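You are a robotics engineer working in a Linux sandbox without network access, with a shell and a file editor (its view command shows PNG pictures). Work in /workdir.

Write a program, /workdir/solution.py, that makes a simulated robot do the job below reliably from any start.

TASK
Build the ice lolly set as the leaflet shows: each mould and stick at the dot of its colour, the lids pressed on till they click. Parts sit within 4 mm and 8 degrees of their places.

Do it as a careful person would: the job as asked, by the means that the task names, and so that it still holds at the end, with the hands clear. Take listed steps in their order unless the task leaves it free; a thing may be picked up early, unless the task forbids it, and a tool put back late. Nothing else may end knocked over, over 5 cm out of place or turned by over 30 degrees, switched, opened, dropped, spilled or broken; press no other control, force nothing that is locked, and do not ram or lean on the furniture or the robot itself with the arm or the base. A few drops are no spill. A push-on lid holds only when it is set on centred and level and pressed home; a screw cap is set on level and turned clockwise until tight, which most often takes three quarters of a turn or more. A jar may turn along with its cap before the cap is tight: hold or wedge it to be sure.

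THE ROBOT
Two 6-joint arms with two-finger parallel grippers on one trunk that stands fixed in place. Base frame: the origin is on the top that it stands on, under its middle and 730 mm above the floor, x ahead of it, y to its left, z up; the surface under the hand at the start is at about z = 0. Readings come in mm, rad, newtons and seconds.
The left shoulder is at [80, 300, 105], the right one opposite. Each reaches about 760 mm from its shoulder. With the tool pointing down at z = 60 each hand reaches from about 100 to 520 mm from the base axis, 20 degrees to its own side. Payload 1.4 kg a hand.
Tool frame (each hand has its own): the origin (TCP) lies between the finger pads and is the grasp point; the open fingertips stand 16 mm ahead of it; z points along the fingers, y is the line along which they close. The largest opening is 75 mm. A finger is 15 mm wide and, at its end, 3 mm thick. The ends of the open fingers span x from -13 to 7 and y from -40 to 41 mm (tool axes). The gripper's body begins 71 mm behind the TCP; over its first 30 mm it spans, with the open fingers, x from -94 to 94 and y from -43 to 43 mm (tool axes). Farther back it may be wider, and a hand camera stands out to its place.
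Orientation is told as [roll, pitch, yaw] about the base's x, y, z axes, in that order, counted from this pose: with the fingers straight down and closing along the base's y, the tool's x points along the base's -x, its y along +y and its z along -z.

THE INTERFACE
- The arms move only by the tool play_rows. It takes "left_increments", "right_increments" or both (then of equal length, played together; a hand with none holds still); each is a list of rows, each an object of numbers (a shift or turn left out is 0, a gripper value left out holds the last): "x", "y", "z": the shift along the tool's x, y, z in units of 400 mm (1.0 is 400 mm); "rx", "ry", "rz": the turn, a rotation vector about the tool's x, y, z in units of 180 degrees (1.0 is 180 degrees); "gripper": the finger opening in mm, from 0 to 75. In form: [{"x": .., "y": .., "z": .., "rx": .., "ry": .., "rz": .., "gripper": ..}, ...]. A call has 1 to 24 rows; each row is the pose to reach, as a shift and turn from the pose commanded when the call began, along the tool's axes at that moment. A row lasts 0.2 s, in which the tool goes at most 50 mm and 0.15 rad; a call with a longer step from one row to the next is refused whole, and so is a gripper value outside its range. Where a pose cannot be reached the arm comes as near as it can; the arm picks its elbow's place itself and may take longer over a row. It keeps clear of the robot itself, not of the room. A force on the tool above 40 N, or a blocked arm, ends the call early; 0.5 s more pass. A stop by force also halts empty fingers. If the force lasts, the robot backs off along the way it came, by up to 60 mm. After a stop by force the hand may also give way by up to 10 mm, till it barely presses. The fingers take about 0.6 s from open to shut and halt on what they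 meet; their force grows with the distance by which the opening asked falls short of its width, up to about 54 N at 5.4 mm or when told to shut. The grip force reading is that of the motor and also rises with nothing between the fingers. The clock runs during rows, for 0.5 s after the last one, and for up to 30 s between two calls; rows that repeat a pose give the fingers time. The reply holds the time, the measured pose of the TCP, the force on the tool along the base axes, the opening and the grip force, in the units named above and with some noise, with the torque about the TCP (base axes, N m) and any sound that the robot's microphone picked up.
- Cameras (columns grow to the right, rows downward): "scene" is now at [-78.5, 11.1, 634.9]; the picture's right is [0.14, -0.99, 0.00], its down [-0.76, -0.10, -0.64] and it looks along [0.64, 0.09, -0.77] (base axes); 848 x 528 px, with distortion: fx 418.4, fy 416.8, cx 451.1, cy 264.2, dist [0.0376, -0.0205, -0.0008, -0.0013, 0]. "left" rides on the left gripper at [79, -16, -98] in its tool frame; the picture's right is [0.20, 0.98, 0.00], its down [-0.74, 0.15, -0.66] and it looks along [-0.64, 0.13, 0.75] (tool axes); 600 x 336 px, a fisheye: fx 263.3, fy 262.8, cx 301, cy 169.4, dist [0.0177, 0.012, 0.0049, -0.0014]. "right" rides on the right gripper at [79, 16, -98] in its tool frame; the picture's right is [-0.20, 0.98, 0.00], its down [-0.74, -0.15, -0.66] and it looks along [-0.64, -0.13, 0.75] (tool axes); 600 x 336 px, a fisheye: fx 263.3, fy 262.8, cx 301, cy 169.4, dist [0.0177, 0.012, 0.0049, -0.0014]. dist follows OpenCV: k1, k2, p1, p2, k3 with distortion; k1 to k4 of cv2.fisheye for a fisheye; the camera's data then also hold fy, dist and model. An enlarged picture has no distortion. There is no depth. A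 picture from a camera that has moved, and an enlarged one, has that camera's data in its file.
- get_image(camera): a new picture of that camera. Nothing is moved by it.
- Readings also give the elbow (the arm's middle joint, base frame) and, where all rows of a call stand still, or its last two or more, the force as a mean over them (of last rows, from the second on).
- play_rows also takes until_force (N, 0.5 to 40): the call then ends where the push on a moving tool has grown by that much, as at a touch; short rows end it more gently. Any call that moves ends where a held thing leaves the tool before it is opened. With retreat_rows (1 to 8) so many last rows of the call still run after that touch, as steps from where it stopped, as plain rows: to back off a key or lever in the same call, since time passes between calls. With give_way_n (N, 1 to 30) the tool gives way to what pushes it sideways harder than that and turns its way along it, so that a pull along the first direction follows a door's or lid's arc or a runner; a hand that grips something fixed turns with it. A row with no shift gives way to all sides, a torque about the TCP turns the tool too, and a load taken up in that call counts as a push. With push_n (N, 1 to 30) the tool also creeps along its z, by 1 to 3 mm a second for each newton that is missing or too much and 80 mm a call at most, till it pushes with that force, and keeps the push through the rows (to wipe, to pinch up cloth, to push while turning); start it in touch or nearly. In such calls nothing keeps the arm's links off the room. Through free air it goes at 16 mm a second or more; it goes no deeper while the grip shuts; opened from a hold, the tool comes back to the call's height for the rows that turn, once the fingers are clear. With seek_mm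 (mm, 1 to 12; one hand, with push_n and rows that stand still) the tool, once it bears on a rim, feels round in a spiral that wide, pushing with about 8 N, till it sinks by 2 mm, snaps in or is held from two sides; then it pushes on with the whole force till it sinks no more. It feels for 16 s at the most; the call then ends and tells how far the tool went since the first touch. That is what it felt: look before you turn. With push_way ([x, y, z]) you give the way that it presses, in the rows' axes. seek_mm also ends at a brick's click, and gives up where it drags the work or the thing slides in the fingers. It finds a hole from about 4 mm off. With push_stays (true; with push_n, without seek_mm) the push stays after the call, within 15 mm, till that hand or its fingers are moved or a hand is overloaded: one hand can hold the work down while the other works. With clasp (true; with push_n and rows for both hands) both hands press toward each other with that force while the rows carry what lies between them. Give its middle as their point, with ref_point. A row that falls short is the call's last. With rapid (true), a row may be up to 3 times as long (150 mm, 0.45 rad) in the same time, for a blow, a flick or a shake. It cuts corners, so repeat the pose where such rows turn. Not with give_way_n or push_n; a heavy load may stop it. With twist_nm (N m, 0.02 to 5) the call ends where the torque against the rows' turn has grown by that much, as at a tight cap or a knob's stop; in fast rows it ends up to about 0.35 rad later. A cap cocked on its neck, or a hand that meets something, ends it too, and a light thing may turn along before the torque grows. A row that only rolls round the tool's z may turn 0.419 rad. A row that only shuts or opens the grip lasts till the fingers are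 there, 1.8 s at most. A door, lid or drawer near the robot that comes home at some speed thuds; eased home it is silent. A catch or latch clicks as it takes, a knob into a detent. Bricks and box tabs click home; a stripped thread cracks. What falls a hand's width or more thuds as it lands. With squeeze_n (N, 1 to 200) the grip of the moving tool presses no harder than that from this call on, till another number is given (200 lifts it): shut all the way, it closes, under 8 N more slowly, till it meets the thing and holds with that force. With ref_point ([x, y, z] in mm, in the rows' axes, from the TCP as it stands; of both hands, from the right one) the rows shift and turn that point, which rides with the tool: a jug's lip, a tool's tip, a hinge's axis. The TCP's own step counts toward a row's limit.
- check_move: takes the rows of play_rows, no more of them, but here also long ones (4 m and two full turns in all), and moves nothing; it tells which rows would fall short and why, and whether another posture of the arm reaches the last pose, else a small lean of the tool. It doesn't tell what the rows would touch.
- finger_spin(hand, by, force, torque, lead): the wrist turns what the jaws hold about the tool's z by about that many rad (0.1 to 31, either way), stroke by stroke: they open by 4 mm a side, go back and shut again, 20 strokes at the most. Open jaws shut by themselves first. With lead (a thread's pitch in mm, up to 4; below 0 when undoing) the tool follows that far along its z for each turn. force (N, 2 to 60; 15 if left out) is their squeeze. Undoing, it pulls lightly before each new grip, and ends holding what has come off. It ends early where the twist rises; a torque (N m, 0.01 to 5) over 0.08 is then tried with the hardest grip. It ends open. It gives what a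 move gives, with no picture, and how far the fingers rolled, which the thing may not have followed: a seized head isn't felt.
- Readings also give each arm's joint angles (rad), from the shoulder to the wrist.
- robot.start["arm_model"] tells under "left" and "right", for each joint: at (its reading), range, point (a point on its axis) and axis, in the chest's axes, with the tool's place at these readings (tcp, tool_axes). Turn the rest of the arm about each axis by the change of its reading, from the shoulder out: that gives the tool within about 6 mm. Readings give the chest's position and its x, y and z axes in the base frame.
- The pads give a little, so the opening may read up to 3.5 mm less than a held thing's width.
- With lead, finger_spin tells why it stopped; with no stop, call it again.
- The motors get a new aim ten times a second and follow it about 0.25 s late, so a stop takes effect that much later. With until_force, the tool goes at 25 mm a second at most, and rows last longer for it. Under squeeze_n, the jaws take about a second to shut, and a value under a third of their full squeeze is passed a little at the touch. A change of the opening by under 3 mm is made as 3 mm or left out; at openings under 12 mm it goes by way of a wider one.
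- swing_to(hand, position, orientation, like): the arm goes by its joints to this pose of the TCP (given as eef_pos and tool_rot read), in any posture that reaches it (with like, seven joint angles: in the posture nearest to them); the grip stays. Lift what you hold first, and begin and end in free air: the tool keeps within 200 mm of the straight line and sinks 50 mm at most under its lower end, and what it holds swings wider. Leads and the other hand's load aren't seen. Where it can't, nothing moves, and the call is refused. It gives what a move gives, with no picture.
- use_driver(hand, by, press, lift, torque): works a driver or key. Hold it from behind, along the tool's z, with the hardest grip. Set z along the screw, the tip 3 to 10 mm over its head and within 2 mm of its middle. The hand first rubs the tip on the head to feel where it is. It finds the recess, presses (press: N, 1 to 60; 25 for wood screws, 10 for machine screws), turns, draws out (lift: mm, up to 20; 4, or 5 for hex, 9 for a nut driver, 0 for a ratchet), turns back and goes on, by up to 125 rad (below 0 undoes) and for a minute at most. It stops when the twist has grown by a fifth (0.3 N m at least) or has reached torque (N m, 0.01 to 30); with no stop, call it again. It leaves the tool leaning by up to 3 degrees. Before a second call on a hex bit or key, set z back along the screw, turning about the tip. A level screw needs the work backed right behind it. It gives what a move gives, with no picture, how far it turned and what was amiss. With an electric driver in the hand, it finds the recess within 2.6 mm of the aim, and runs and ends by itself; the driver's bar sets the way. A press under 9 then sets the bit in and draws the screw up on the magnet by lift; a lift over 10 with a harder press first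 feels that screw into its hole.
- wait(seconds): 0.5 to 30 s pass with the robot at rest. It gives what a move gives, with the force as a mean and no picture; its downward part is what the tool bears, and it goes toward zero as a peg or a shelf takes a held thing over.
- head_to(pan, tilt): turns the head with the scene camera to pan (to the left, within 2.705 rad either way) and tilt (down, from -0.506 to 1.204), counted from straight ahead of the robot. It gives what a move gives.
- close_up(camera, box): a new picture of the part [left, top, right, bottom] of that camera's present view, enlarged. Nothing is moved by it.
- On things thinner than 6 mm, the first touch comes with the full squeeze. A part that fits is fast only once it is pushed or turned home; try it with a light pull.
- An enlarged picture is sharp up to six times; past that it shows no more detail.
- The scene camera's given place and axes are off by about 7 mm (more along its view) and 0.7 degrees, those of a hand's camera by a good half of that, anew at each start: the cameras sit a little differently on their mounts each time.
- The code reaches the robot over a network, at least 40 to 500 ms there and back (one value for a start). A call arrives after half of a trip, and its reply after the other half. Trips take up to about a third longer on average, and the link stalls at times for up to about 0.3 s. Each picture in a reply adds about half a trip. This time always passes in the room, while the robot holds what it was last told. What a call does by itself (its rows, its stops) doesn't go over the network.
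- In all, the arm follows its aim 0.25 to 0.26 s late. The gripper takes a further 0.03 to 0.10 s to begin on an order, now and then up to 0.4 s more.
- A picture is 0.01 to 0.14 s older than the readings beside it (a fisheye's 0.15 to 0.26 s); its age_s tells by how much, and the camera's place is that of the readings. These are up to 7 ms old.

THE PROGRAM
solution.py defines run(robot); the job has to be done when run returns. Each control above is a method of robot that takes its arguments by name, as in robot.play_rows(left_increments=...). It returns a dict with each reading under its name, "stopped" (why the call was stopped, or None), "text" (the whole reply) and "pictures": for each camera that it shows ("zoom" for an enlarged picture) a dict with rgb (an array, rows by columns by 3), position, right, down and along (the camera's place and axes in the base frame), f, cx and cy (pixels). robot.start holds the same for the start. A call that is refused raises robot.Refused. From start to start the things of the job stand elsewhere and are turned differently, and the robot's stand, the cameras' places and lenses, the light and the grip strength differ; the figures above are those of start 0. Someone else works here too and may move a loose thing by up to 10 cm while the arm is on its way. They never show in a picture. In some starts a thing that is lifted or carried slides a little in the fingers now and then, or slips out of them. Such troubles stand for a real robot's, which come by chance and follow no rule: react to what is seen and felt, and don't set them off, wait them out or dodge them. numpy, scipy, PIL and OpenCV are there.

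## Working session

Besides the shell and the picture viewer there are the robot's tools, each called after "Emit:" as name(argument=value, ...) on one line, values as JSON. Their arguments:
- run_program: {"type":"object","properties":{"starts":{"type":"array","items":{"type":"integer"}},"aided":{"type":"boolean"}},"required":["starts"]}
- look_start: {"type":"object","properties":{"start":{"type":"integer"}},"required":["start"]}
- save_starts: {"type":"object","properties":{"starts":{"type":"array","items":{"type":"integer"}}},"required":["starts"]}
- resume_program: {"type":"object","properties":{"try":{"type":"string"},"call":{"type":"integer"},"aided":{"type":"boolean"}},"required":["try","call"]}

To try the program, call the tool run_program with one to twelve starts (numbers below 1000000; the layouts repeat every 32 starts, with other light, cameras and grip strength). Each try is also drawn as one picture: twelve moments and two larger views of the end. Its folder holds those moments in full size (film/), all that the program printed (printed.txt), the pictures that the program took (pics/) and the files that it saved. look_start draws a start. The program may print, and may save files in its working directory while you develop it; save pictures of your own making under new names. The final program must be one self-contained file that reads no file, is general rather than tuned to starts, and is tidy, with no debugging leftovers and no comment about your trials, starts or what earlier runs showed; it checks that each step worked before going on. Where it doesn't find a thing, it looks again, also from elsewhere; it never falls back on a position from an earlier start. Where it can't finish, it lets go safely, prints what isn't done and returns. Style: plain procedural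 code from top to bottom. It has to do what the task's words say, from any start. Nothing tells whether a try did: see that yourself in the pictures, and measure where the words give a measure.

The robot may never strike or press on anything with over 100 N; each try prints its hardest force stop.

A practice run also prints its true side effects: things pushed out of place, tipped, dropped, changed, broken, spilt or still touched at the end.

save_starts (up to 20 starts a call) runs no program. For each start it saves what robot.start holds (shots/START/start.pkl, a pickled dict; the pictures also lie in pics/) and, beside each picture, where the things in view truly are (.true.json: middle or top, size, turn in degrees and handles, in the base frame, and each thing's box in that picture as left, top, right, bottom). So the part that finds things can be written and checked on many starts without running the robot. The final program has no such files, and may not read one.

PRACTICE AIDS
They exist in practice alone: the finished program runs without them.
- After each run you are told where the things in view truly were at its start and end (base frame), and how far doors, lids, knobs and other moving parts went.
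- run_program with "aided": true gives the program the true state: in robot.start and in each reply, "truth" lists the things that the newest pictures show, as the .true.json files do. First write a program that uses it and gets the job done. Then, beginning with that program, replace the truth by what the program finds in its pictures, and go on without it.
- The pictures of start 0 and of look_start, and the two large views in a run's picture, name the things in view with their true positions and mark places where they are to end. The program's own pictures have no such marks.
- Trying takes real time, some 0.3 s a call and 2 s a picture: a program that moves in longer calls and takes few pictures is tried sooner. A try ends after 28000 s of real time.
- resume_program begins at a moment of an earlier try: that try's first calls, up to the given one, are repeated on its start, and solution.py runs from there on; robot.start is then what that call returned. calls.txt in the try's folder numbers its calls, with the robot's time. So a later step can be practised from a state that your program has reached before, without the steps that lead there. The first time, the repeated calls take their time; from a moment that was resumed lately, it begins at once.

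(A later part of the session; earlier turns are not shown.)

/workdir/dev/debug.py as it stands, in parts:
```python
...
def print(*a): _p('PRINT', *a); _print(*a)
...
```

View /workdir/tmp/a.png

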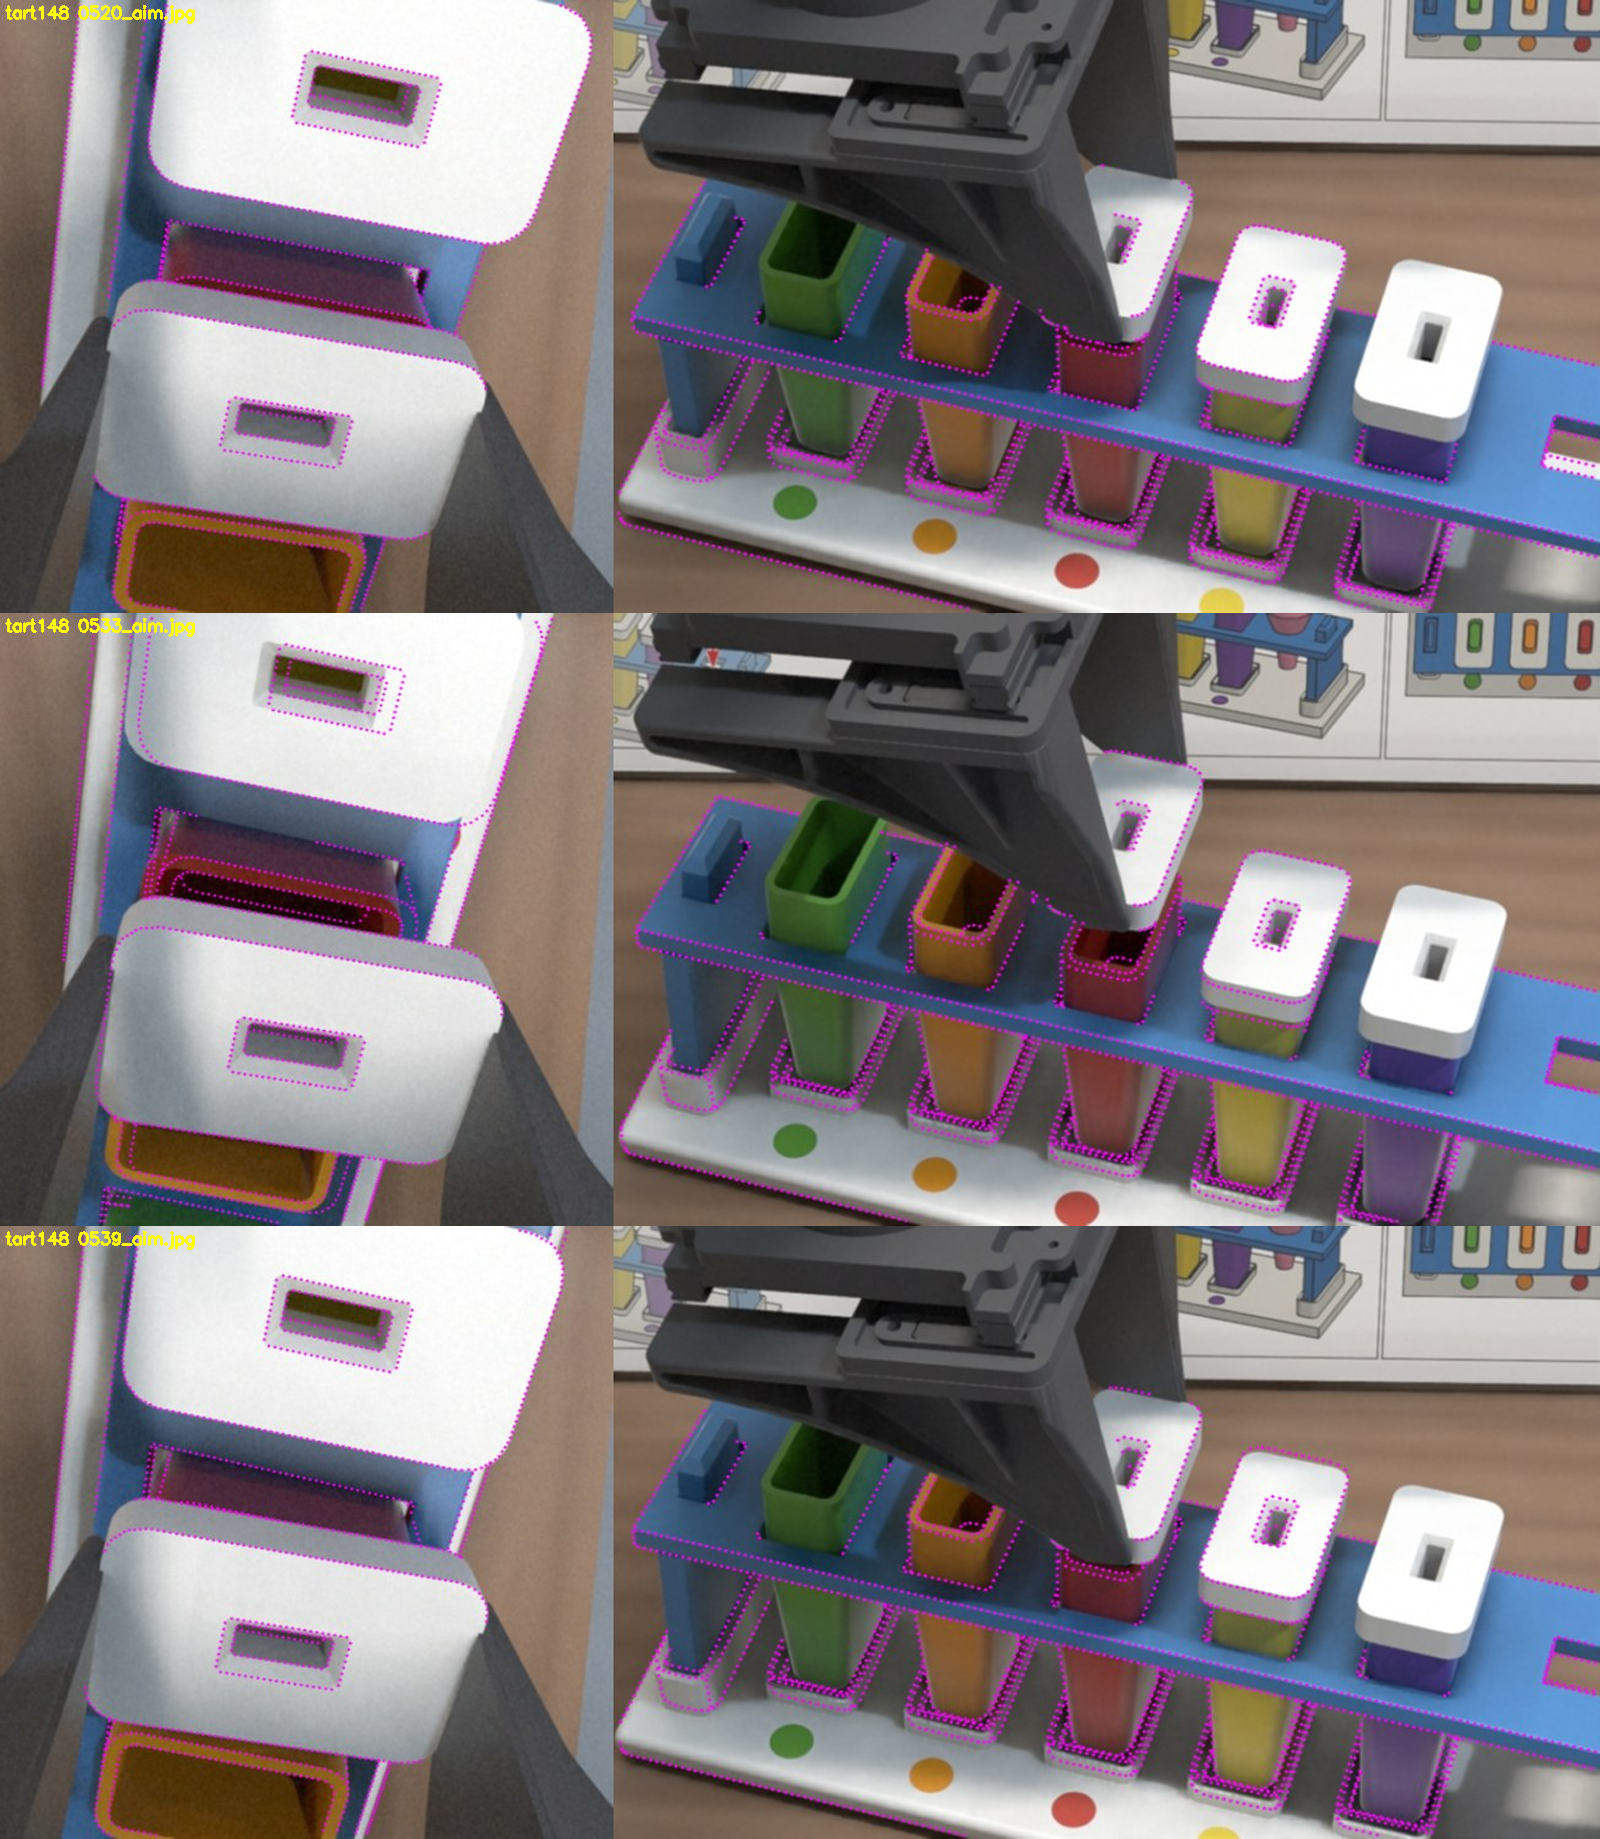

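```bash
cd /workdir; cat > dev/f4.py <<'P'
import glob,re,sys,numpy as np
rows=[]
for f in sorted(sum([glob.glob(f'/workdir/runs/{r}_*/log.txt') for r in sys.argv[1:]],[])):
    kind=None; cur=None; clicks=0; plan=''; last=''; looks=[]
    for l in open(f):
        if 'PLAN' in l: kind='lid' if 'white lid' in l else None; plan=l
        if 'route' in l: post=l[l.rfind('['):].strip()
        if 'settle' in l: last=l
        if 'look aim' in l: look=l
        m=re.search(r'\[(\d+) .*press (\d+) moved (\[.*\]) high (\S+) clicks (\d+)',l)
        if m and kind=='lid' and m.group(2)!='3':
            F=int(m.group(2)); c=int(m.group(5))
            if F==8:
                cur=dict(run=f.split('/')[-2],n=int(m.group(1)),high=[],ok=False,moved=[],left=re.search(r'left (\[.*?\])',last).group(1),post=post,hand='left' if ' left cost' in plan else 'right',w=re.search(r"\['(\d+)",plan).group(1),tilt=re.search(r'tilt (\d+) \[',plan).group(1)); rows.append(cur)
            cur['high'].append(float(m.group(4))); cur['moved'].append(m.group(3)); cur['ok']|=c>clicks; clicks=c
ok=[r for r in rows if r['ok']]; bad=[r for r in rows if not r['ok']]
print(len(ok),len(bad))
print('ok first high',np.round(np.percentile([r['high'][0] for r in ok],[0,5,25,50,75,90,95,98,100]),1), sorted(r['high'][0] for r in ok)[-10:])
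print('ok at',{k:sum(len(r['high'])==k for r in ok) for k in(1,2,3,4)})
for r in bad: print(r['run'],r['n'],r['hand'],r['w'],r['tilt'],r['high'],r['left'],r['post'],r['moved'][0])
for w in ('48','28','15'): print(w,sum(r['w']==w for r in ok),sum(r['w']==w for r in bad))
P
python3 dev/f4.py 048 049 052 056
```

```text
222 62
ok first high [-1.2 -0.2  0.6  1.1  1.5  1.9  2.4  2.6  3.7] [2.5, 2.5, 2.5, 2.6, 2.6, 2.6, 2.6, 2.6, 2.8, 3.7]
ok at {1: 0, 2: 221, 3: 1, 4: 0}
048_start84 403 left 48 21 [4.0] [ 0.5 -0.2 -0.4] [-0.6  0.6  1.3  1.1 -0.5  2. ] [-0.5  0.3  0.1]
048_start84 418 left 48 21 [2.3, 1.7, 1.2] [-0.1 -0.1 -1.2] [-0.6  0.6  1.3  1.1 -0.5  2. ] [-0.8 -0.1 -0.2]
048_start84 449 left 48 21 [1.0, -0.3, -0.7] [ 1.4 -1.   3.9] [-0.7  0.7  1.   1.4 -0.2  2. ] [ 0.2  0.8 -0.7]
048_start84 480 left 48 21 [4.6] [0.7 0.6 0.2] [-0.7  0.7  0.9  1.4 -0.2  2. ] [-0.1  0.5 -0.4]
048_start84 491 left 48 21 [4.7] [-0.6  0.  -0.4] [-0.7  0.7  0.9  1.4 -0.2  2. ] [ 0.3  0.4 -0.5]
048_start84 503 left 48 21 [4.3] [-0.5 -0.3  0.5] [-0.7  0.7  0.9  1.4 -0.2  2. ] [ 0.4  1.3 -0.5]
048_start84 589 left 48 14 [4.9] [ 0.2 -0.6 -0.4] [-0.6  0.6  1.   1.4 -0.2  1.9] [ 0.1  0.2 -0.3]
048_start84 634 left 48 9 [5.1] [-0.3  0.3  0.8] [-0.5  0.6  1.1  1.4 -0.2  1.8] [ 0.6  0.9 -0.6]
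048_start84 651 left 48 9 [4.8] [-0.1 -0.8  0.9] [-0.5  0.6  1.1  1.4 -0.2  1.8] [ 0.9  0.6 -0.2]
048_start85 451 left 48 17 [4.6] [0.1 0.2 0.5] [-0.7  0.5  1.1  1.3 -0.2 -0.8] [-0.8 -0.4 -0.5]
048_start86 515 left 48 22 [0.5, -0.1, -1.0, -1.5] [-0.5 -0.1  0.2] [-0.3  0.   1.9  1.1 -0.4  1.9] [-0.1 -0.6  0.1]
048_start86 576 left 48 19 [4.8] [0.3 0.4 0.4] [-0.5  0.1  1.7  1.2 -0.3 -1.1] [-0.5  0.7  0.7]
048_start86 588 left 48 19 [5.7] [ 0.3 -0.1 -0. ] [-0.5  0.1  1.7  1.2 -0.3 -1.1] [0.1 0.3 0.2]
048_start92 419 left 48 26 [2.7, 2.3, 1.7] [ 0.4 -0.1  0.3] [-0.5  0.4  1.5  1.1 -0.5  2. ] [-0.3  0.1 -0.3]
048_start92 475 left 48 17 [4.8] [-0.4 -0.3  0.3] [-0.7  0.5  1.1  1.3 -0.3 -1. ] [ 0.6  0.5 -0.5]
048_start93 422 right 48 18 [6.6] [-0.5 -0.1 -0.1] [ 0.3  0.3  1.6  1.1  0.5 -1.9] [-0.4  0.4  0.4]
048_start93 436 right 48 18 [4.1] [-0.5  0.1  0.4] [ 0.3  0.3  1.6  1.1  0.5 -1.9] [-0.3  0.   0.4]
048_start93 452 right 48 18 [4.5] [ 0.2 -0.4  1. ] [ 0.3  0.3  1.6  1.1  0.5 -1.9] [-1.3  0.1 -0.1]
048_start93 475 right 48 18 [4.3] [0.3 0.  0.3] [ 0.3  0.3  1.7  1.   0.5 -1.9] [-0.6  0.3 -0. ]
048_start93 497 right 48 18 [6.7] [-0.3  0.3 -0.3] [ 0.3  0.3  1.7  1.   0.5 -1.9] [-0.3  1.   0.2]
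048_start95 429 left 48 10 [6.6] [0.  0.1 0.8] [-0.9  0.5  1.1  1.3 -0.1 -0.5] [-0.6  1.1 -0. ]
048_start95 598 left 48 29 [4.7] [ 0.   0.  -0.2] [ 0.  -0.2  2.2  1.  -0.7  1.7] [-0.  -0.2 -0. ]
048_start95 616 left 48 29 [4.6] [ 0.2 -0.3  1. ] [ 0.  -0.2  2.2  1.  -0.7  1.7] [ 0.3  0.3 -0.4]
049_start101 425 right 48 20 [4.4] [-0.1 -0.3 -0.5] [0.6 0.4 1.4 1.2 0.3 0.9] [ 0.2 -0.6  0.2]
049_start101 484 left 48 31 [5.6] [-0.2  0.4 -1. ] [-0.7  0.5  1.2  1.1 -0.5 -0.9] [-0.1  1.  -0.2]
049_start121 586 left 28 18 [4.7] [-0.5  0.3  0. ] [-0.5  0.5  1.2  1.1  0.   0.1] [ 1.   0.5 -0.4]
049_start97 425 left 48 14 [6.6] [-0.3 -0.4  0.8] [-0.9  0.5  1.2  1.3 -0.1 -0.5] [-0.5  1.7 -0.3]
052_start129 395 left 28 9 [3.6, 2.3, 1.3, 106.5] [ 0.2 -0.4  1. ] [-1.   0.4  1.3  1.4  0.1 -1.9] [-0.   0.6 -0.2]
052_start129 691 right 48 36 [12.6] [-1.8 -2.8 -3.2] [0.9 0.6 1.  1.  0.5 0.7] [4.  3.1 7.5]
052_start129 711 right 48 36 [8.1] [-3.  -2.2 -3.2] [0.9 0.6 1.  1.  0.5 0.7] [2.  0.2 2.6]
052_start129 731 right 48 36 [8.7] [-3.6 -2.4 -6.4] [0.9 0.6 1.  1.  0.5 0.7] [1.3 0.8 3.7]
052_start131 476 left 28 18 [6.9] [-0.9  0.3 -0.8] [-0.8  0.5  1.2  1.2  0.2  0.7] [2.  0.9 1.2]
052_start131 495 left 28 18 [7.5] [-1.1  1.5 -1.9] [-0.8  0.5  1.2  1.2  0.2  0.7] [0.9 1.7 1.7]
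052_start131 508 left 28 18 [6.4] [-0.6  0.2 -0.2] [-0.8  0.5  1.2  1.2  0.2  0.7] [0.9 1.9 0.5]
052_start131 609 left 48 21 [4.8] [-0.3 -0.6  0.1] [-0.7  0.5  1.2  1.2 -0.3 -0.9] [0.2 0.8 0.1]
052_start131 626 left 48 21 [4.9] [0.1 0.2 0.3] [-0.7  0.5  1.2  1.2 -0.3 -0.9] [ 1.2 -0.1 -0.2]
052_start132 430 left 48 21 [5.1] [-0.4 -0.3 -0.4] [-0.8  0.5  1.1  1.3 -0.3 -0.8] [-1.   1.  -0.9]
052_start136 467 left 48 14 [5.2] [-0.8 -0.6  0.8] [-0.8  0.4  1.4  1.2 -0.2 -0.8] [0.2 0.5 0.1]
052_start136 549 left 48 41 [4.8] [ 0.3 -0.4  0.5] [-0.5  0.   1.9  0.9 -0.6 -0.9] [ 0.4  0.1 -0.4]
056_start139 482 left 48 20 [6.2] [ 0.4  0.3 -0.1] [-0.7  0.5  1.1  1.3 -0.3 -0.9] [-0.5  0.9  0.1]
056_start141 478 left 48 21 [5.4] [-0.5 -0.3  0.7] [-0.6  0.5  1.2  1.1 -0.3 -0.7] [-0.3  0.3 -0.3]
056_start141 498 left 48 21 [4.8] [ 0.2 -0.8 -0.9] [-0.6  0.5  1.2  1.1 -0.3 -0.7] [-0.5  1.3  0.2]
056_start141 515 left 48 21 [4.9] [-0.1 -0.2  0. ] [-0.6  0.5  1.2  1.1 -0.3 -0.7] [-0.7  1.6 -0. ]
056_start141 540 left 48 21 [5.2] [ 0.   0.3 -1.9] [-0.6  0.5  1.1  1.2 -0.2 -0.7] [0.3 0.5 0.9]
056_start141 557 left 48 21 [4.5] [-0.6  0.1  0.7] [-0.6  0.5  1.1  1.2 -0.2 -0.7] [-1.   0.7 -0. ]
056_start141 572 left 48 21 [4.2] [-0.   0.1  1.4] [-0.6  0.5  1.1  1.2 -0.2 -0.7] [-1.1  0.7 -0.7]
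056_start141 591 left 48 21 [4.8] [ 0.2 -0.  -1.2] [-0.6  0.5  1.1  1.2 -0.2 -0.7] [-0.3  0.6 -0.1]
056_start142 567 left 48 18 [4.7] [-0.1  0.4 -0.7] [-0.5  0.3  1.4  1.2 -0.3 -0.9] [-0.5  0.8 -0.2]
056_start142 579 left 48 18 [4.9] [-0.3 -0.1 -1.3] [-0.5  0.3  1.4  1.2 -0.3 -0.9] [-0.6  1.5 -0.3]
056_start142 594 left 48 18 [4.9] [ 0.   0.3 -0.5] [-0.5  0.3  1.4  1.2 -0.3 -0.9] [-0.5  0.7 -0.1]
056_start146 480 left 48 22 [5.7] [-0.2 -0.1  0.4] [-0.7  0.6  1.1  1.2 -0.3 -0.8] [ 0.7  0.4 -0.2]
056_start148 434 left 48 21 [4.8] [-0.4  0.3  0.4] [-0.6  0.6  1.2  1.3 -0.4  1.9] [-0.1  0.8 -0.7]
056_start148 449 left 48 21 [5.0] [-0.3 -0.5 -0.5] [-0.6  0.6  1.2  1.3 -0.4  1.9] [-0.4  0.8  0.1]
056_start148 463 left 48 21 [3.7, 2.3, 1.7] [-0.1  0.4  0.4] [-0.6  0.6  1.2  1.3 -0.4  1.9] [ 0.2  0.3 -0.3]
056_start148 526 left 48 9 [3.9, 3.4, 2.3] [-0.5  0.2  0.4] [-0.5  0.6  1.1  1.4 -0.2  1.8] [ 0.8  0.6 -1.4]
056_start161 409 left 28 6 [5.2] [0.5 0.3 0.6] [-1.   0.4  1.3  1.4  0.1 -1.9] [-0.  -1.2 -0.4]
056_start161 425 left 28 6 [5.8] [-0.1  0.   0.5] [-1.   0.4  1.3  1.4  0.1 -1.9] [-0.6 -0.4  0.3]
056_start161 470 left 48 10 [5.0] [-0.3 -0.   0. ] [-0.8  0.4  1.3  1.3 -0.1 -0.5] [ 0.  -0.7 -0.1]
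056_start161 485 left 48 10 [5.9] [-0.   0.3 -0.4] [-0.8  0.4  1.3  1.3 -0.1 -0.5] [-0.3 -0.6  0.1]
056_start161 534 left 48 14 [6.0] [0.2 0.1 0.3] [-0.7  0.2  1.5  1.2 -0.2 -0.6] [-0.4  0.2  0.1]
056_start161 546 left 48 14 [5.9] [ 0.3 -0.3  0.9] [-0.7  0.2  1.5  1.2 -0.2 -0.6] [-0.7 -0.4  0.4]
056_start161 559 left 48 14 [5.9] [-0.4  0.  -0.3] [-0.7  0.2  1.5  1.2 -0.2 -0.6] [-0.3 -0.8  0.8]
48 201 55
28 21 7
15 0 0
```

```bash
cd /workdir; cat > dev/f5.py <<'P'
import glob,re,sys,collections
att=collections.Counter(); plc=collections.Counter(); multi=collections.defaultdict(list)
for f in sorted(sum([glob.glob(f'/workdir/runs/{r}_*/log.txt') for r in sys.argv[1:]],[])):
    k=0; pr=0
    for l in open(f):
        if re.search(r'settle \(0\.[69], 7\)',l): k+=1
        if 'press' in l: pr+=1
        m=re.search(r'\[(\d+) .*(PLACED|FAILED) \w+ (\w+)',l)
        if m:
            att[m.group(3)]+=k; plc[m.group(3)]+=m.group(2)=='PLACED'
            if m.group(3)!='lid' and (k>1 or m.group(2)=='FAILED'): multi[m.group(3)].append((f.split('/')[-2],m.group(1),k,m.group(2)))
            k=0
print(att,plc)
for a,b in multi.items():
    for c in b: print(a,*c)
P
python3 dev/f5.py 048 049 052 056; grep -h "PRINT" runs/056_start1{46,61}/log.txt
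```

```text
Counter({'lid': 284, 'stick': 259, 'mould': 232, 'frame': 93, 'filler': 51, 'deck': 46}) Counter({'mould': 230, 'lid': 222, 'stick': 210, 'frame': 92, 'deck': 46, 'filler': 42})
stick 048_start84 834 2 PLACED
stick 048_start84 926 3 PLACED
stick 048_start84 1028 2 PLACED
stick 048_start86 711 2 PLACED
stick 048_start87 673 2 PLACED
stick 048_start88 629 2 FAILED
stick 048_start89 666 3 PLACED
stick 048_start89 727 2 PLACED
stick 048_start89 791 2 PLACED
stick 048_start89 854 2 PLACED
stick 048_start90 630 2 PLACED
stick 048_start91 1269 2 PLACED
stick 048_start92 657 2 PLACED
stick 048_start93 848 2 PLACED
stick 048_start94 736 2 PLACED
stick 048_start95 738 2 PLACED
stick 049_start101 715 2 PLACED
stick 049_start110 678 2 PLACED
stick 049_start113 635 2 PLACED
stick 049_start115 657 2 PLACED
stick 049_start116 635 2 PLACED
stick 049_start116 698 2 PLACED
stick 049_start116 795 2 PLACED
stick 049_start121 746 2 PLACED
stick 049_start121 820 2 PLACED
stick 049_start121 899 2 PLACED
stick 049_start123 708 2 PLACED
stick 049_start125 662 2 PLACED
stick 052_start128 661 2 PLACED
stick 052_start130 634 2 PLACED
stick 052_start131 802 2 PLACED
stick 052_start132 669 2 PLACED
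stick 052_start133 656 2 PLACED
stick 052_start134 673 2 PLACED
stick 052_start135 672 2 PLACED
stick 052_start136 710 2 PLACED
stick 052_start138 675 2 PLACED
stick 056_start139 692 2 PLACED
stick 056_start140 642 2 PLACED
stick 056_start141 808 2 PLACED
stick 056_start142 715 2 PLACED
stick 056_start143 647 2 PLACED
stick 056_start144 697 2 PLACED
stick 056_start145 646 2 PLACED
stick 056_start146 666 2 PLACED
stick 056_start147 673 2 PLACED
mould 048_start86 335 2 PLACED
mould 048_start95 273 0 FAILED
mould 049_start123 350 1 FAILED
filler 052_start129 1069 3 FAILED
filler 052_start129 1144 3 FAILED
filler 052_start129 1219 3 FAILED
deck 052_start131 169 0 FAILED
frame 056_start144 168 2 PLACED
[407 629s 564r] PRINT Trying again: something is in the way of the white lid
[804 1176s 1051r] PRINT The set is built.
[804 1176s 1051r] PRINT seated 19 calls 804 real 1051
[560 728s 723r] PRINT Trying again: the white lid does not go in
[658 854s 831r] PRINT Trying again: no lid can be taken hold of
[697 922s 886r] PRINT Trying again: the white lid is not where it was
[715 952s 913r] PRINT Trying again: the left arm was stopped: out of reach
[995 1309s 1194r] PRINT The set is built.
[995 1309s 1194r] PRINT seated 19 calls 995 real 1194
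```

```bash
cd /workdir; awk -F'[][ ]' '$2>=555 && $2<=800' runs/056_start161/log.txt | cut -c1-200
```

```text
[556 722s 716r]     settle (0.6, 7) x 3 z 109.5 left [-0.4  0.  -0.3] 0.2deg F [-1.5  0.9 -1.8]
[559 727s 721r]     press 8 moved [-0.3 -0.8  0.8] high 5.9 clicks 2
[560 728s 723r] FAILED white lid [327.9  55.5 113.7] yaw -78.4 tilt 0.3 m 0.92/202 off [ 2.2  1.6 25.1]
[560 728s 723r] PRINT Trying again: the white lid does not go in
[563 730s 727r]   look see_held hand [ 1.2 -1.3  0.3 -0.1 -0.   0.1] | [ 0.   0.  -0.   0.1 -0.2  0.1] | lid 0.92/202
[563 730s 727r]     route left 2 gaps 20 20 20 [-0.7  0.2  1.5  1.2 -0.2 -0.6]
[566 732s 731r]   stand [ 0.2  0.5  0.  -0.   0.  -0. ] 0.44
[568 732s 734r]   look aim hand [-0.2 -1.4 -1.1  0.2 -0.5  0.4] | [-0.1  0.   0.1 -0.   0.2 -0. ] [-0.1 -0.3  0.   0.  -0.   0. ] | lid 0.84/224 base 0.55/763 deck 0.97/1019 mould 0.89/47 mould 0.79/1
[569 736s 735r]     settle (2, 2) x 1 z 121.5 left [-1.2 -0.4  0.5] 0.2deg F [ 2.7 -2.4  0.6]
[570 737s 736r]     settle (1.2, 3) x 1 z 112.5 left [-0.3 -0.6  1.2] 0.2deg F [ 0.4  0.9 -0.3]
[572 737s 739r]   look aim hand [ 0.8 -0.8  0.1  0.1 -0.2 -0. ] | [ 0.1 -0.  -0.  -0.  -0.  -0. ] [ 0.  -0.1  0.   0.  -0.  -0. ] | lid 0.92/202 base 0.53/762 deck 0.96/940 mould 0.89/52 mould 0.74/12
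[579 745s 744r]     settle (0.6, 7) x 7 z 109.5 left [-0.4 -0.5  0. ] 0.2deg F [ 1.3 -1.   2.4]
[582 749s 748r]     press 8 moved [-0.6  0.4  0.1] high 0.6 clicks 2
[583 752s 750r]    TEXT ['heard: snap']
[584 754s 752r]     press 22 moved [-0.4  0.  -1.7] high -1.1 clicks 3
[585 755s 753r]     fingers 57.0 -> 57.0 0.0
[588 757s 756r]   look place hand [ 1.5 -1.5  0.3 -0.1 -0.1  0. ] | [ 0.2 -0.5 -0.  -0.1 -0.2 -0. ] | lid 0.89/300 mould 0.65/89
[588 757s 756r] PLACED white lid [326.8  56.2  88.5] yaw -78.3 tilt 0.2 m 0.89/300 off [ 1.2  0.5 -0. ]
[590 757s 758r] PLAN white lid [537.6 320.5   7.5] yaw 55.8 tilt 0.0 m 0.97/210 x -60 left cost 3.0 skew 0 tilt 17 ['48 [-5.2  0.  21. ] [ 0.3  0.  -1. ]'] 
[590 757s 758r]     route left 77 gaps 36 10 10 [0.  0.8 1.  1.2 0.2 0.9]
[594 768s 762r]     settle (3, 2) x 2 z 58.0 left [1.4 0.6 3.3] 0.5deg F [-4.  -0.2 -2.3]
[596 768s 764r]   look come_to hand [ 0.4 -3.2 -1.8 -0.1 -0.2  0. ] | [-0.8 -0.4  0.5  0.3 -0.2 -0.1] | lid 0.98/398
[599 772s 766r]     settle (1.5, 3) x 3 z 45.5 left [-0.6  1.5 -1.2] 0.3deg F [ 0.4 -1.5  1.4]
[601 775s 767r]     settle (1.1, 4) x 2 z 21.5 left [-0.2  0.3 -0.3] 0.1deg F [-2.1  0.2 -1.5]
[602 776s 768r]     fingers 0 45 -> 46.9 44.5
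[605 779s 771r]   look see_held hand [ 0.6 -0.2  0.6 -0.  -0.   0. ] | [-1.3 -0.3  1.6 -0.1 -0.9 -0. ] | lid 0.78/330
[605 779s 772r]     route left 69 gaps 19 19 22 [-0.6  0.1  1.7  1.2 -0.2 -0.7]
[609 789s 780r]   stand [-0.   0.4  0.  -0.  -0.  -0. ] 0.44
[611 789s 784r]   look aim hand [-0.1 -2.2 -0.6  0.1 -0.5  0.3] | [-0.1  0.1 -0.1  0.   0.5  0. ] [-0.1  0.   0.   0.  -0.   0.1] | lid 0.82/241 base 0.51/684 deck 0.97/872 mould 0.75/55 mould 0.84/16
[612 792s 785r]     settle (2, 2) x 1 z 124.2 left [-0.7  1.4 -1.5] 0.3deg F [ 1.  -1.1  2.1]
[613 794s 786r]     settle (1.2, 3) x 1 z 115.2 left [0.6 0.3 0.4] 0.2deg F [ 1.7 -1.8  1.1]
[615 794s 788r]   look aim hand [ 0.7 -0.9 -0.3  0.1 -0.   0.1] | [ 0.1  0.  -0.  -0.  -0.1  0. ] [ 0.1 -0.1  0.   0.  -0.   0. ] | lid 0.85/220 base 0.49/700 deck 0.95/840 mould 0.75/55 mould 0.79/10
[617 797s 789r]     settle (0.6, 7) x 2 z 112.1 left [0.3 0.3 0.5] 0.0deg F [ 2.6 -2.6  1.9]
[620 801s 792r]     press 8 moved [-0.3 -0.2 -0.2] high -0.1 clicks 3
[621 804s 793r]    TEXT ['heard: snap']
[622 805s 794r]     press 22 moved [-0.1  0.2 -0.9] high -1.0 clicks 4
[623 807s 795r]     fingers 57.0 -> 57.0 0.0
[626 808s 797r]   look place hand [ 0.8 -1.3  0.5 -0.1 -0.   0. ] | [-0.3  0.4  0.6  0.  -0.1 -0.4] | lid 0.91/295 mould 0.72/72
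[626 808s 797r] PLACED white lid [317.9  95.7  89.1] yaw -78.5 tilt 0.1 m 0.91/295 off [ 0.8 -0.4  0.6]
[628 808s 800r]     route left 41 gaps 34 31 31 [ 0.  -0.6  1.2  1.4  0.   0. ]
[631 815s 804r] PLAN DRAG white lid [153.5 309.2   7.5] yaw -38.3 tilt 0.0 m 0.92/189 right 11.563312918168513 [ 24.4 -24.9] [-45.1  69.9 -55.5]
[631 815s 805r]     route right 105 gaps 20 20 21 [1.2 1.1 0.6 0.7 0.7 0.2]
[635 830s 808r]     settle (3, 2) x 2 z 67.2 left [-2.6 -0.1 -2.1] 0.3deg F [3.  5.7 0.3]
[637 830s 809r]   look come_to hand [ 1.1  1.2 -3.8 -0.1  0.   0. ] | [-0.1 -0.4  0.4  0.7  0.8 -0.1] | lid 0.90/329
[638 832s 810r]     settle (1.5, 3) x 1 z 54.4 left [-1.3  0.1  0.4] 0.3deg F [4.3 7.9 1.7]
[641 836s 811r]     settle (1.2, 3) x 3 z 35.4 left [-0.4  0.8 -0.3] 0.1deg F [ 1.6  4.1 -0.6]
[644 840s 812r]     press 3 moved [ 0.1  0.4 -1. ] high None clicks 4
[649 845s 815r]   look leave hand [ 0.7  0.6 -0.3  0.1  0.1  0.1] | [-2.   3.7  0.1  1.3  1.2  0.6] | lid 0.20/372
[649 845s 815r] FORGET leave white lid [175.7 287.5   7.6] yaw -37.7 tilt 1.8 m 0.20/372
[650 845s 816r]     route right 89 gaps 37 26 26 [ 0.  -0.6  1.2  1.4  0.   0. ]
[654 854s 821r]   stand [ 0.1  0.1  0.  -0.   0.  -0. ] 0.45
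[657 854s 826r] survey ('scene',) missing []
[657 854s 826r]     white lid [154.6 305.9   7.5] yaw -217.5 tilt 0.0 m 1.00/158
[658 854s 831r] PRINT Trying again: no lid can be taken hold of
[663 863s 841r] PLAN DRAG white lid [154.6 305.9   7.5] yaw -217.5 tilt 0.0 m 1.00/158 right 8.446539766592798 [ -15.2 -102.7] [-26.7  50.6 -82.1]
[663 863s 841r]     route right 90 gaps 25 25 34 [ 1.2  1.1  0.6  1.   0.4 -2. ]
[667 878s 845r]     settle (3, 2) x 2 z 67.4 left [0.4 2.  4.6] 0.8deg F [ -3.3 -10.3  -2.1]
[669 878s 848r]   look come_to hand [ 0.1 -0.5 -3.2  0.1  0.1 -0. ] | [-0.1 -0.4  0.5  0.1  0.   0.2] | lid 1.00/245
[670 880s 848r]     settle (1.5, 3) x 1 z 54.8 left [-0.3  0.3 -3. ] 0.1deg F [2.1 3.8 0.6]
[671 881s 849r]     settle (1.2, 3) x 1 z 35.8 left [-0.5  0.  -1.1] 0.3deg F [0.8 2.6 1.2]
[674 885s 851r]     press 3 moved [-0.1 -0.3 -1.1] high None clicks 4
[680 895s 858r]   look leave hand [-1.8 -0.2  1.6  0.2 -0.   0. ] | [-0.3  0.1 -0.   0.1 -0.  -1.5] | lid 0.05/311
[680 895s 858r] FORGET leave white lid [139.  202.9   7.5] yaw -218.9 tilt 0.1 m 0.05/311
[681 895s 859r]     route right 73 gaps 37 25 26 [ 0.  -0.6  1.2  1.4  0.   0. ]
[685 903s 865r]   stand [-0. -0.  0.  0.  0.  0.] 0.46
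[691 903s 874r] survey ('scene',) missing []
[691 903s 874r]     white lid [149.  253.3  10.6] yaw -233.3 tilt 40.7 m 1.00/205
[692 903s 879r] PLAN white lid [149.  253.3  10.6] yaw -233.3 tilt 40.7 m 1.00/205 x None right cost 9.3 skew 0 tilt 49 ['48 [-3.5  0.  20.4] [ 0.2  0.  -1. ]'] 
[692 903s 879r]     route right 87 gaps 26 11 11 [1.2 0.8 1.1 0.7 0.7 0.8]
[695 922s 884r]     settle (3, 2) x 1 z 55.1 left [ 0.8  0.7 -0.3] 0.1deg F [-2.2 -6.1 -0.2]
[697 922s 886r]   look come_to hand [ 3.  -2.5 -2.5  0.3  0.3  0.2] | [  0.2  -1.2  -0.  -12.5  -9.5  -0.5] | lid 0.60/296
[697 922s 886r] FORGET come_to white lid [149.1 252.1  10.7] yaw -233.9 tilt 24.9 m 0.60/296
[697 922s 886r] PRINT Trying again: the white lid is not where it was
[698 925s 887r]     route right 97 gaps 12 12 26 [ 0.  -0.6  1.2  1.4  0.   0. ]
[703 934s 894r]   stand [-0.  0.  0. -0.  0.  0.] 0.44
[708 934s 903r] survey ('scene',) missing []
[708 934s 903r]     white lid [149.  253.3  10.6] yaw -233.3 tilt 40.7 m 1.00/205
[709 934s 907r] PLAN white lid [149.  253.3  10.6] yaw -233.3 tilt 40.7 m 1.00/205 x -100 left cost 5.8 skew 14 tilt 26 ['48 [ 5.3  0.  22.3] [-0.3  0.  -1. ]'] 
[709 934s 907r]     route left 49 gaps 25 9 9 [-0.7 -0.1  2.3  1.4 -0.  -0.4]
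[711 949s 910r]     settle (3, 2) x 1 z 62.1 left [-0.9  0.6 -0.3] 0.3deg F [ 0.6 -0.2  1.7]
[713 949s 912r]   look come_to hand [ 2.  -1.4 -1.9 -0.  -0.1  0. ] | [-0.1 -0.   0.1 -0.   0.1  0.1] | lid 1.00/253
[714 951s 913r]     settle (1.5, 3) x 1 z 49.2 left [-0.2  0.3 -0.8] 0.2deg F [0.6 0.1 1.6]
[715 952s 913r]    TEXT ["left hand out of reach, approached as far as the arm can: row 2 (row 2: the arm would meet the robot's body; short by 10.0 mm and 0.0 rad)"]
[715 952s 913r] PRINT Trying again: the left arm was stopped: out of reach
[717 955s 916r]     route left 78 gaps 7 7 31 [ 0.  -0.6  1.2  1.4  0.   0. ]
[721 965s 925r] PLAN white lid [148.9 253.3  10.7] yaw -233.3 tilt 40.7 m 1.00/253 x None right cost 9.5 skew 0 tilt 51 ['48 [-4.1  0.  21.8] [ 0.2  0.  -1. ]'] 
[722 970s 926r]     route right 85 gaps 24 16 16 [1.2 0.8 1.2 0.6 0.7 0.7]
[725 980s 930r]     settle (3, 2) x 1 z 55.9 left [ 1.9 -0.   0.3] 0.2deg F [0.5 0.3 2.4]
[727 980s 932r]   look come_to hand [ 0.8  1.1 -1.7 -0.1 -0.  -0.1] | [-0.1 -0.3  0.2  0.4  0.8  0.3] | lid 0.72/322
[728 982s 933r]     settle (1.5, 3) x 1 z 42.9 left [0.3 1.2 0. ] 0.2deg F [1.5 2.  1. ]
[731 985s 935r]     settle (1.1, 4) x 3 z 18.9 left [-0.8 -0.  -1.7] 0.2deg F [ 1.5  1.3 -1. ]
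[732 987s 935r]     fingers 0 45 -> 46.9 43.4
[735 989s 939r]   look see_held hand [ 0.2 -0.8 -0.8 -0.1  0.1  0. ] | [-1.3  0.7 -0.2  0.1  0.5  0.1] | lid 0.76/216
[735 989s 944r]     route right 28 gaps 16 16 46 [1.2 0.2 1.8 1.  0.2 0.8]
[737 1000s 950r]     settle (1.5, 3) x 1 z 28.5 left [ 0.9  0.4 -2.1] 0.2deg F [1.1 0.7 2.1]
[740 1003s 951r]     settle (1, 3) x 3 z 20.5 left [ 0.7 -0.4 -4.2] 0.2deg F [0.4 1.7 7.3]
[741 1004s 952r]     fingers 57.0 -> 57.0 0.0
[744 1006s 955r]   look leave hand [-0.1  0.5 -1.7 -0.   0.   0. ] | [-1.6  1.2  0.3  0.7  0.7  0.4] | lid 0.97/272
[746 1006s 957r] PLAN white lid [178.3 -14.2   7.8] yaw -243.7 tilt 1.0 m 0.97/272 x -100 left cost 2.3 skew 0 tilt 10 ['48 [ 4.   0.  20.5] [-0.2  0.  -1. ]'] 
[746 1006s 957r]     route right 57 gaps 34 26 26 [ 0.  -0.6  1.2  1.4  0.   0. ]
[747 1013s 959r]     route left 52 gaps 27 27 35 [-1.2  0.2  1.8  0.9  0.   0.1]
[749 1018s 961r]     settle (3, 2) x 1 z 57.9 left [-0.9 -1.2 -1.3] 0.2deg F [ 1.1 -1.7  2.4]
[751 1018s 963r]   look come_to hand [ 0.  -0.5 -1.8  0.2 -0.1 -0.1] | [-0.  -0.2  0.3 -0.9 -0.2 -0.4] | lid 0.95/313
[752 1020s 964r]     settle (1.5, 3) x 1 z 45.2 left [-0.4 -1.3 -0.1] 0.4deg F [ 0.4 -2.   0.9]
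[755 1024s 965r]     settle (1.1, 4) x 3 z 21.2 left [ 0.4 -0.8  0.4] 0.1deg F [-1.1  2.7 -1.1]
[756 1026s 966r]     fingers 0 45 -> 46.9 44.9
[759 1028s 969r]   look see_held hand [-0.6 -0.1 -0.4 -0.1  0.   0.1] | [-0.4 -0.4 -1.5  0.5  0.   0.2] | lid 0.79/232
[759 1028s 969r]     route left 35 gaps 48 21 21 [-0.6  0.   1.8  1.2 -0.1 -0.7]
[762 1032s 974r]   stand [-0.1 -0.   0.  -0.  -0.   0. ] 0.42
[764 1032s 976r]   look aim hand [ 0.4 -1.6 -0.3  0.3 -0.4  0.4] | [-0.  -0.3  0.2  0.6 -1.   0.2] [-0.1  0.3  0.   0.  -0.  -0.1] | lid 0.88/178 base 0.51/647 frame 1.00/33 deck 0.96/723 mould 0.60/5
[765 1035s 977r]     settle (2, 2) x 1 z 120.6 left [-1.5  1.1 -0.7] 0.2deg F [ 2.5 -1.8  1.4]
[767 1038s 978r]     settle (1.2, 3) x 2 z 111.6 left [-0.4  0.2  0.2] 0.1deg F [-0.1 -0.3 -0.1]
[769 1038s 981r]   look aim hand [ 0.8 -1.1 -0.5  0.  -0.2  0.1] | [-0.1  0.1  0.1 -0.1  0.7  0.1] [ 0.  0.  0.  0.  0. -0.] | lid 0.89/174 base 0.51/624 frame 1.00/34 deck 0.97/655 mould 0.52/44 moul
[770 1040s 982r]     settle (0.6, 7) x 1 z 108.7 left [-0.3 -0.1  0.7] 0.1deg F [ 2.6 -3.2  1.2]
[773 1044s 985r]     press 8 moved [-0.4  0.1  0.1] high 1.3 clicks 4
[774 1046s 988r]    TEXT ['heard: snap']
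[775 1047s 989r]     press 22 moved [-0.1  0.4 -1.4] high -0.1 clicks 5
[776 1048s 989r]     fingers 57.0 -> 57.0 0.1
[779 1050s 992r]   look place hand [ 0.9 -1.   0.4 -0.  -0.1  0. ] | [ 0.3 -0.4  0.5 -0.  -0.   0.4] | lid 0.91/300 mould 0.58/78
[779 1050s 992r] PLACED white lid [310.6 134.4  89. ] yaw -257.8 tilt 0.1 m 0.91/300 off [ 1.4 -0.1  0.5]
[781 1050s 995r] PLAN purple stick [230.2 339.5  58. ] yaw 0.0 tilt 0.0 m 0.96/152 x 60 left cost 4.0 skew 0 tilt 21 ['24 [-5.5  0.  89.7] [ 0.4  0.  -0.9]'] 
[781 1050s 995r]     route left 36 gaps 34 26 26 [ 0.3 -0.6  2.1  1.2 -0.1 -0.3]
[783 1057s 997r]     settle (3, 2) x 1 z 135.7 left [-0.3 -0.3  0.2] 0.2deg F [0.1 2.1 2.3]
[785 1057s 998r]   look come_to hand [ 0.7 -0.7 -1.2 -0.4 -0.3  0.1] | [-0.3 -0.2  0.2  0.1  0.1 -0. ] | stick 0.86/273
[787 1060s 999r]     settle (1.5, 3) x 2 z 123.0 left [-0.3  0.8  1.2] 0.4deg F [-0.5 -0.7 -1.7]
[789 1063s 1000r]     settle (1.1, 4) x 2 z 99.0 left [-0.1 -0.3 -1.3] 0.1deg F [ 0.9 -1.3  1.3]
[790 1064s 1001r]     fingers 0 45 -> 23.0 40.7
[793 1066s 1004r]   look see_held hand [0.5 0.1 0.1 0.2 0.1 0.1] | [ 0.3 -0.4 -0.  -0.1 -0.3  0.2] | stick 0.89/306
[793 1066s 1004r]     route left 68 gaps 13 13 19 [-0.8  0.5  0.8  1.5 -0.2 -0.5]
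[797 1074s 1011r]   stand [ 0.1  0.1  0.  -0.   0.  -0. ] 0.48
[799 1074s 1013r]   look aim hand [-0.  -1.5 -2.1 -0.  -0.2 -0.1] | [ 0.   0.1 -0.1 -0.   0.  -0.2] [ 0.  -0.9  0.  -0.   0.  -0.5] | stick 0.84/281 base 0.83/486 deck 0.99/889 mould 0.75/66 mould 0.7
[800 1078s 1014r]     settle (2, 2) x 1 z 200.9 left [-0.4 -0.4 -0.5] 0.3deg F [ 1.9 -0.4  1.5]
```

```bash
cd /workdir; ls; wc -l src/*.py; cat dev/b.sh; ls runs | tail -15
```

```text
dev
pics
runs
shots
solution.py
src
src_bak1
src_bak2
src_bak3
src_bak4
src_bak5
src_bak6
src_bak7
src_bak8
start0
tmp
    97 src/p1_geometry.py
   196 src/p2_shapes.py
   169 src/p3_arm.py
   262 src/p4_vision.py
   389 src/p5_survey.py
   281 src/p6_motion.py
   243 src/p7_plan.py
   548 src/p8_work.py
  2185 total
#!/bin/bash
cd /workdir; echo "${1:-{\}}" > dev/cfg.json; python3 - <<'P'
import glob,ast
s=''.join(open(f).read() for f in sorted(glob.glob('src/p*.py')))+open('dev/debug.py').read().replace('CFGTEXT',open('dev/cfg.json').read().strip())
ast.parse(s); open('solution.py','w').write(s)
P
cat dev/cfg.json
053_start129
054_start129
055_start137
056_start139
056_start140
056_start141
056_start142
056_start143
056_start144
056_start145
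056_start146
056_start147
056_start148
056_start161
056_start169
```

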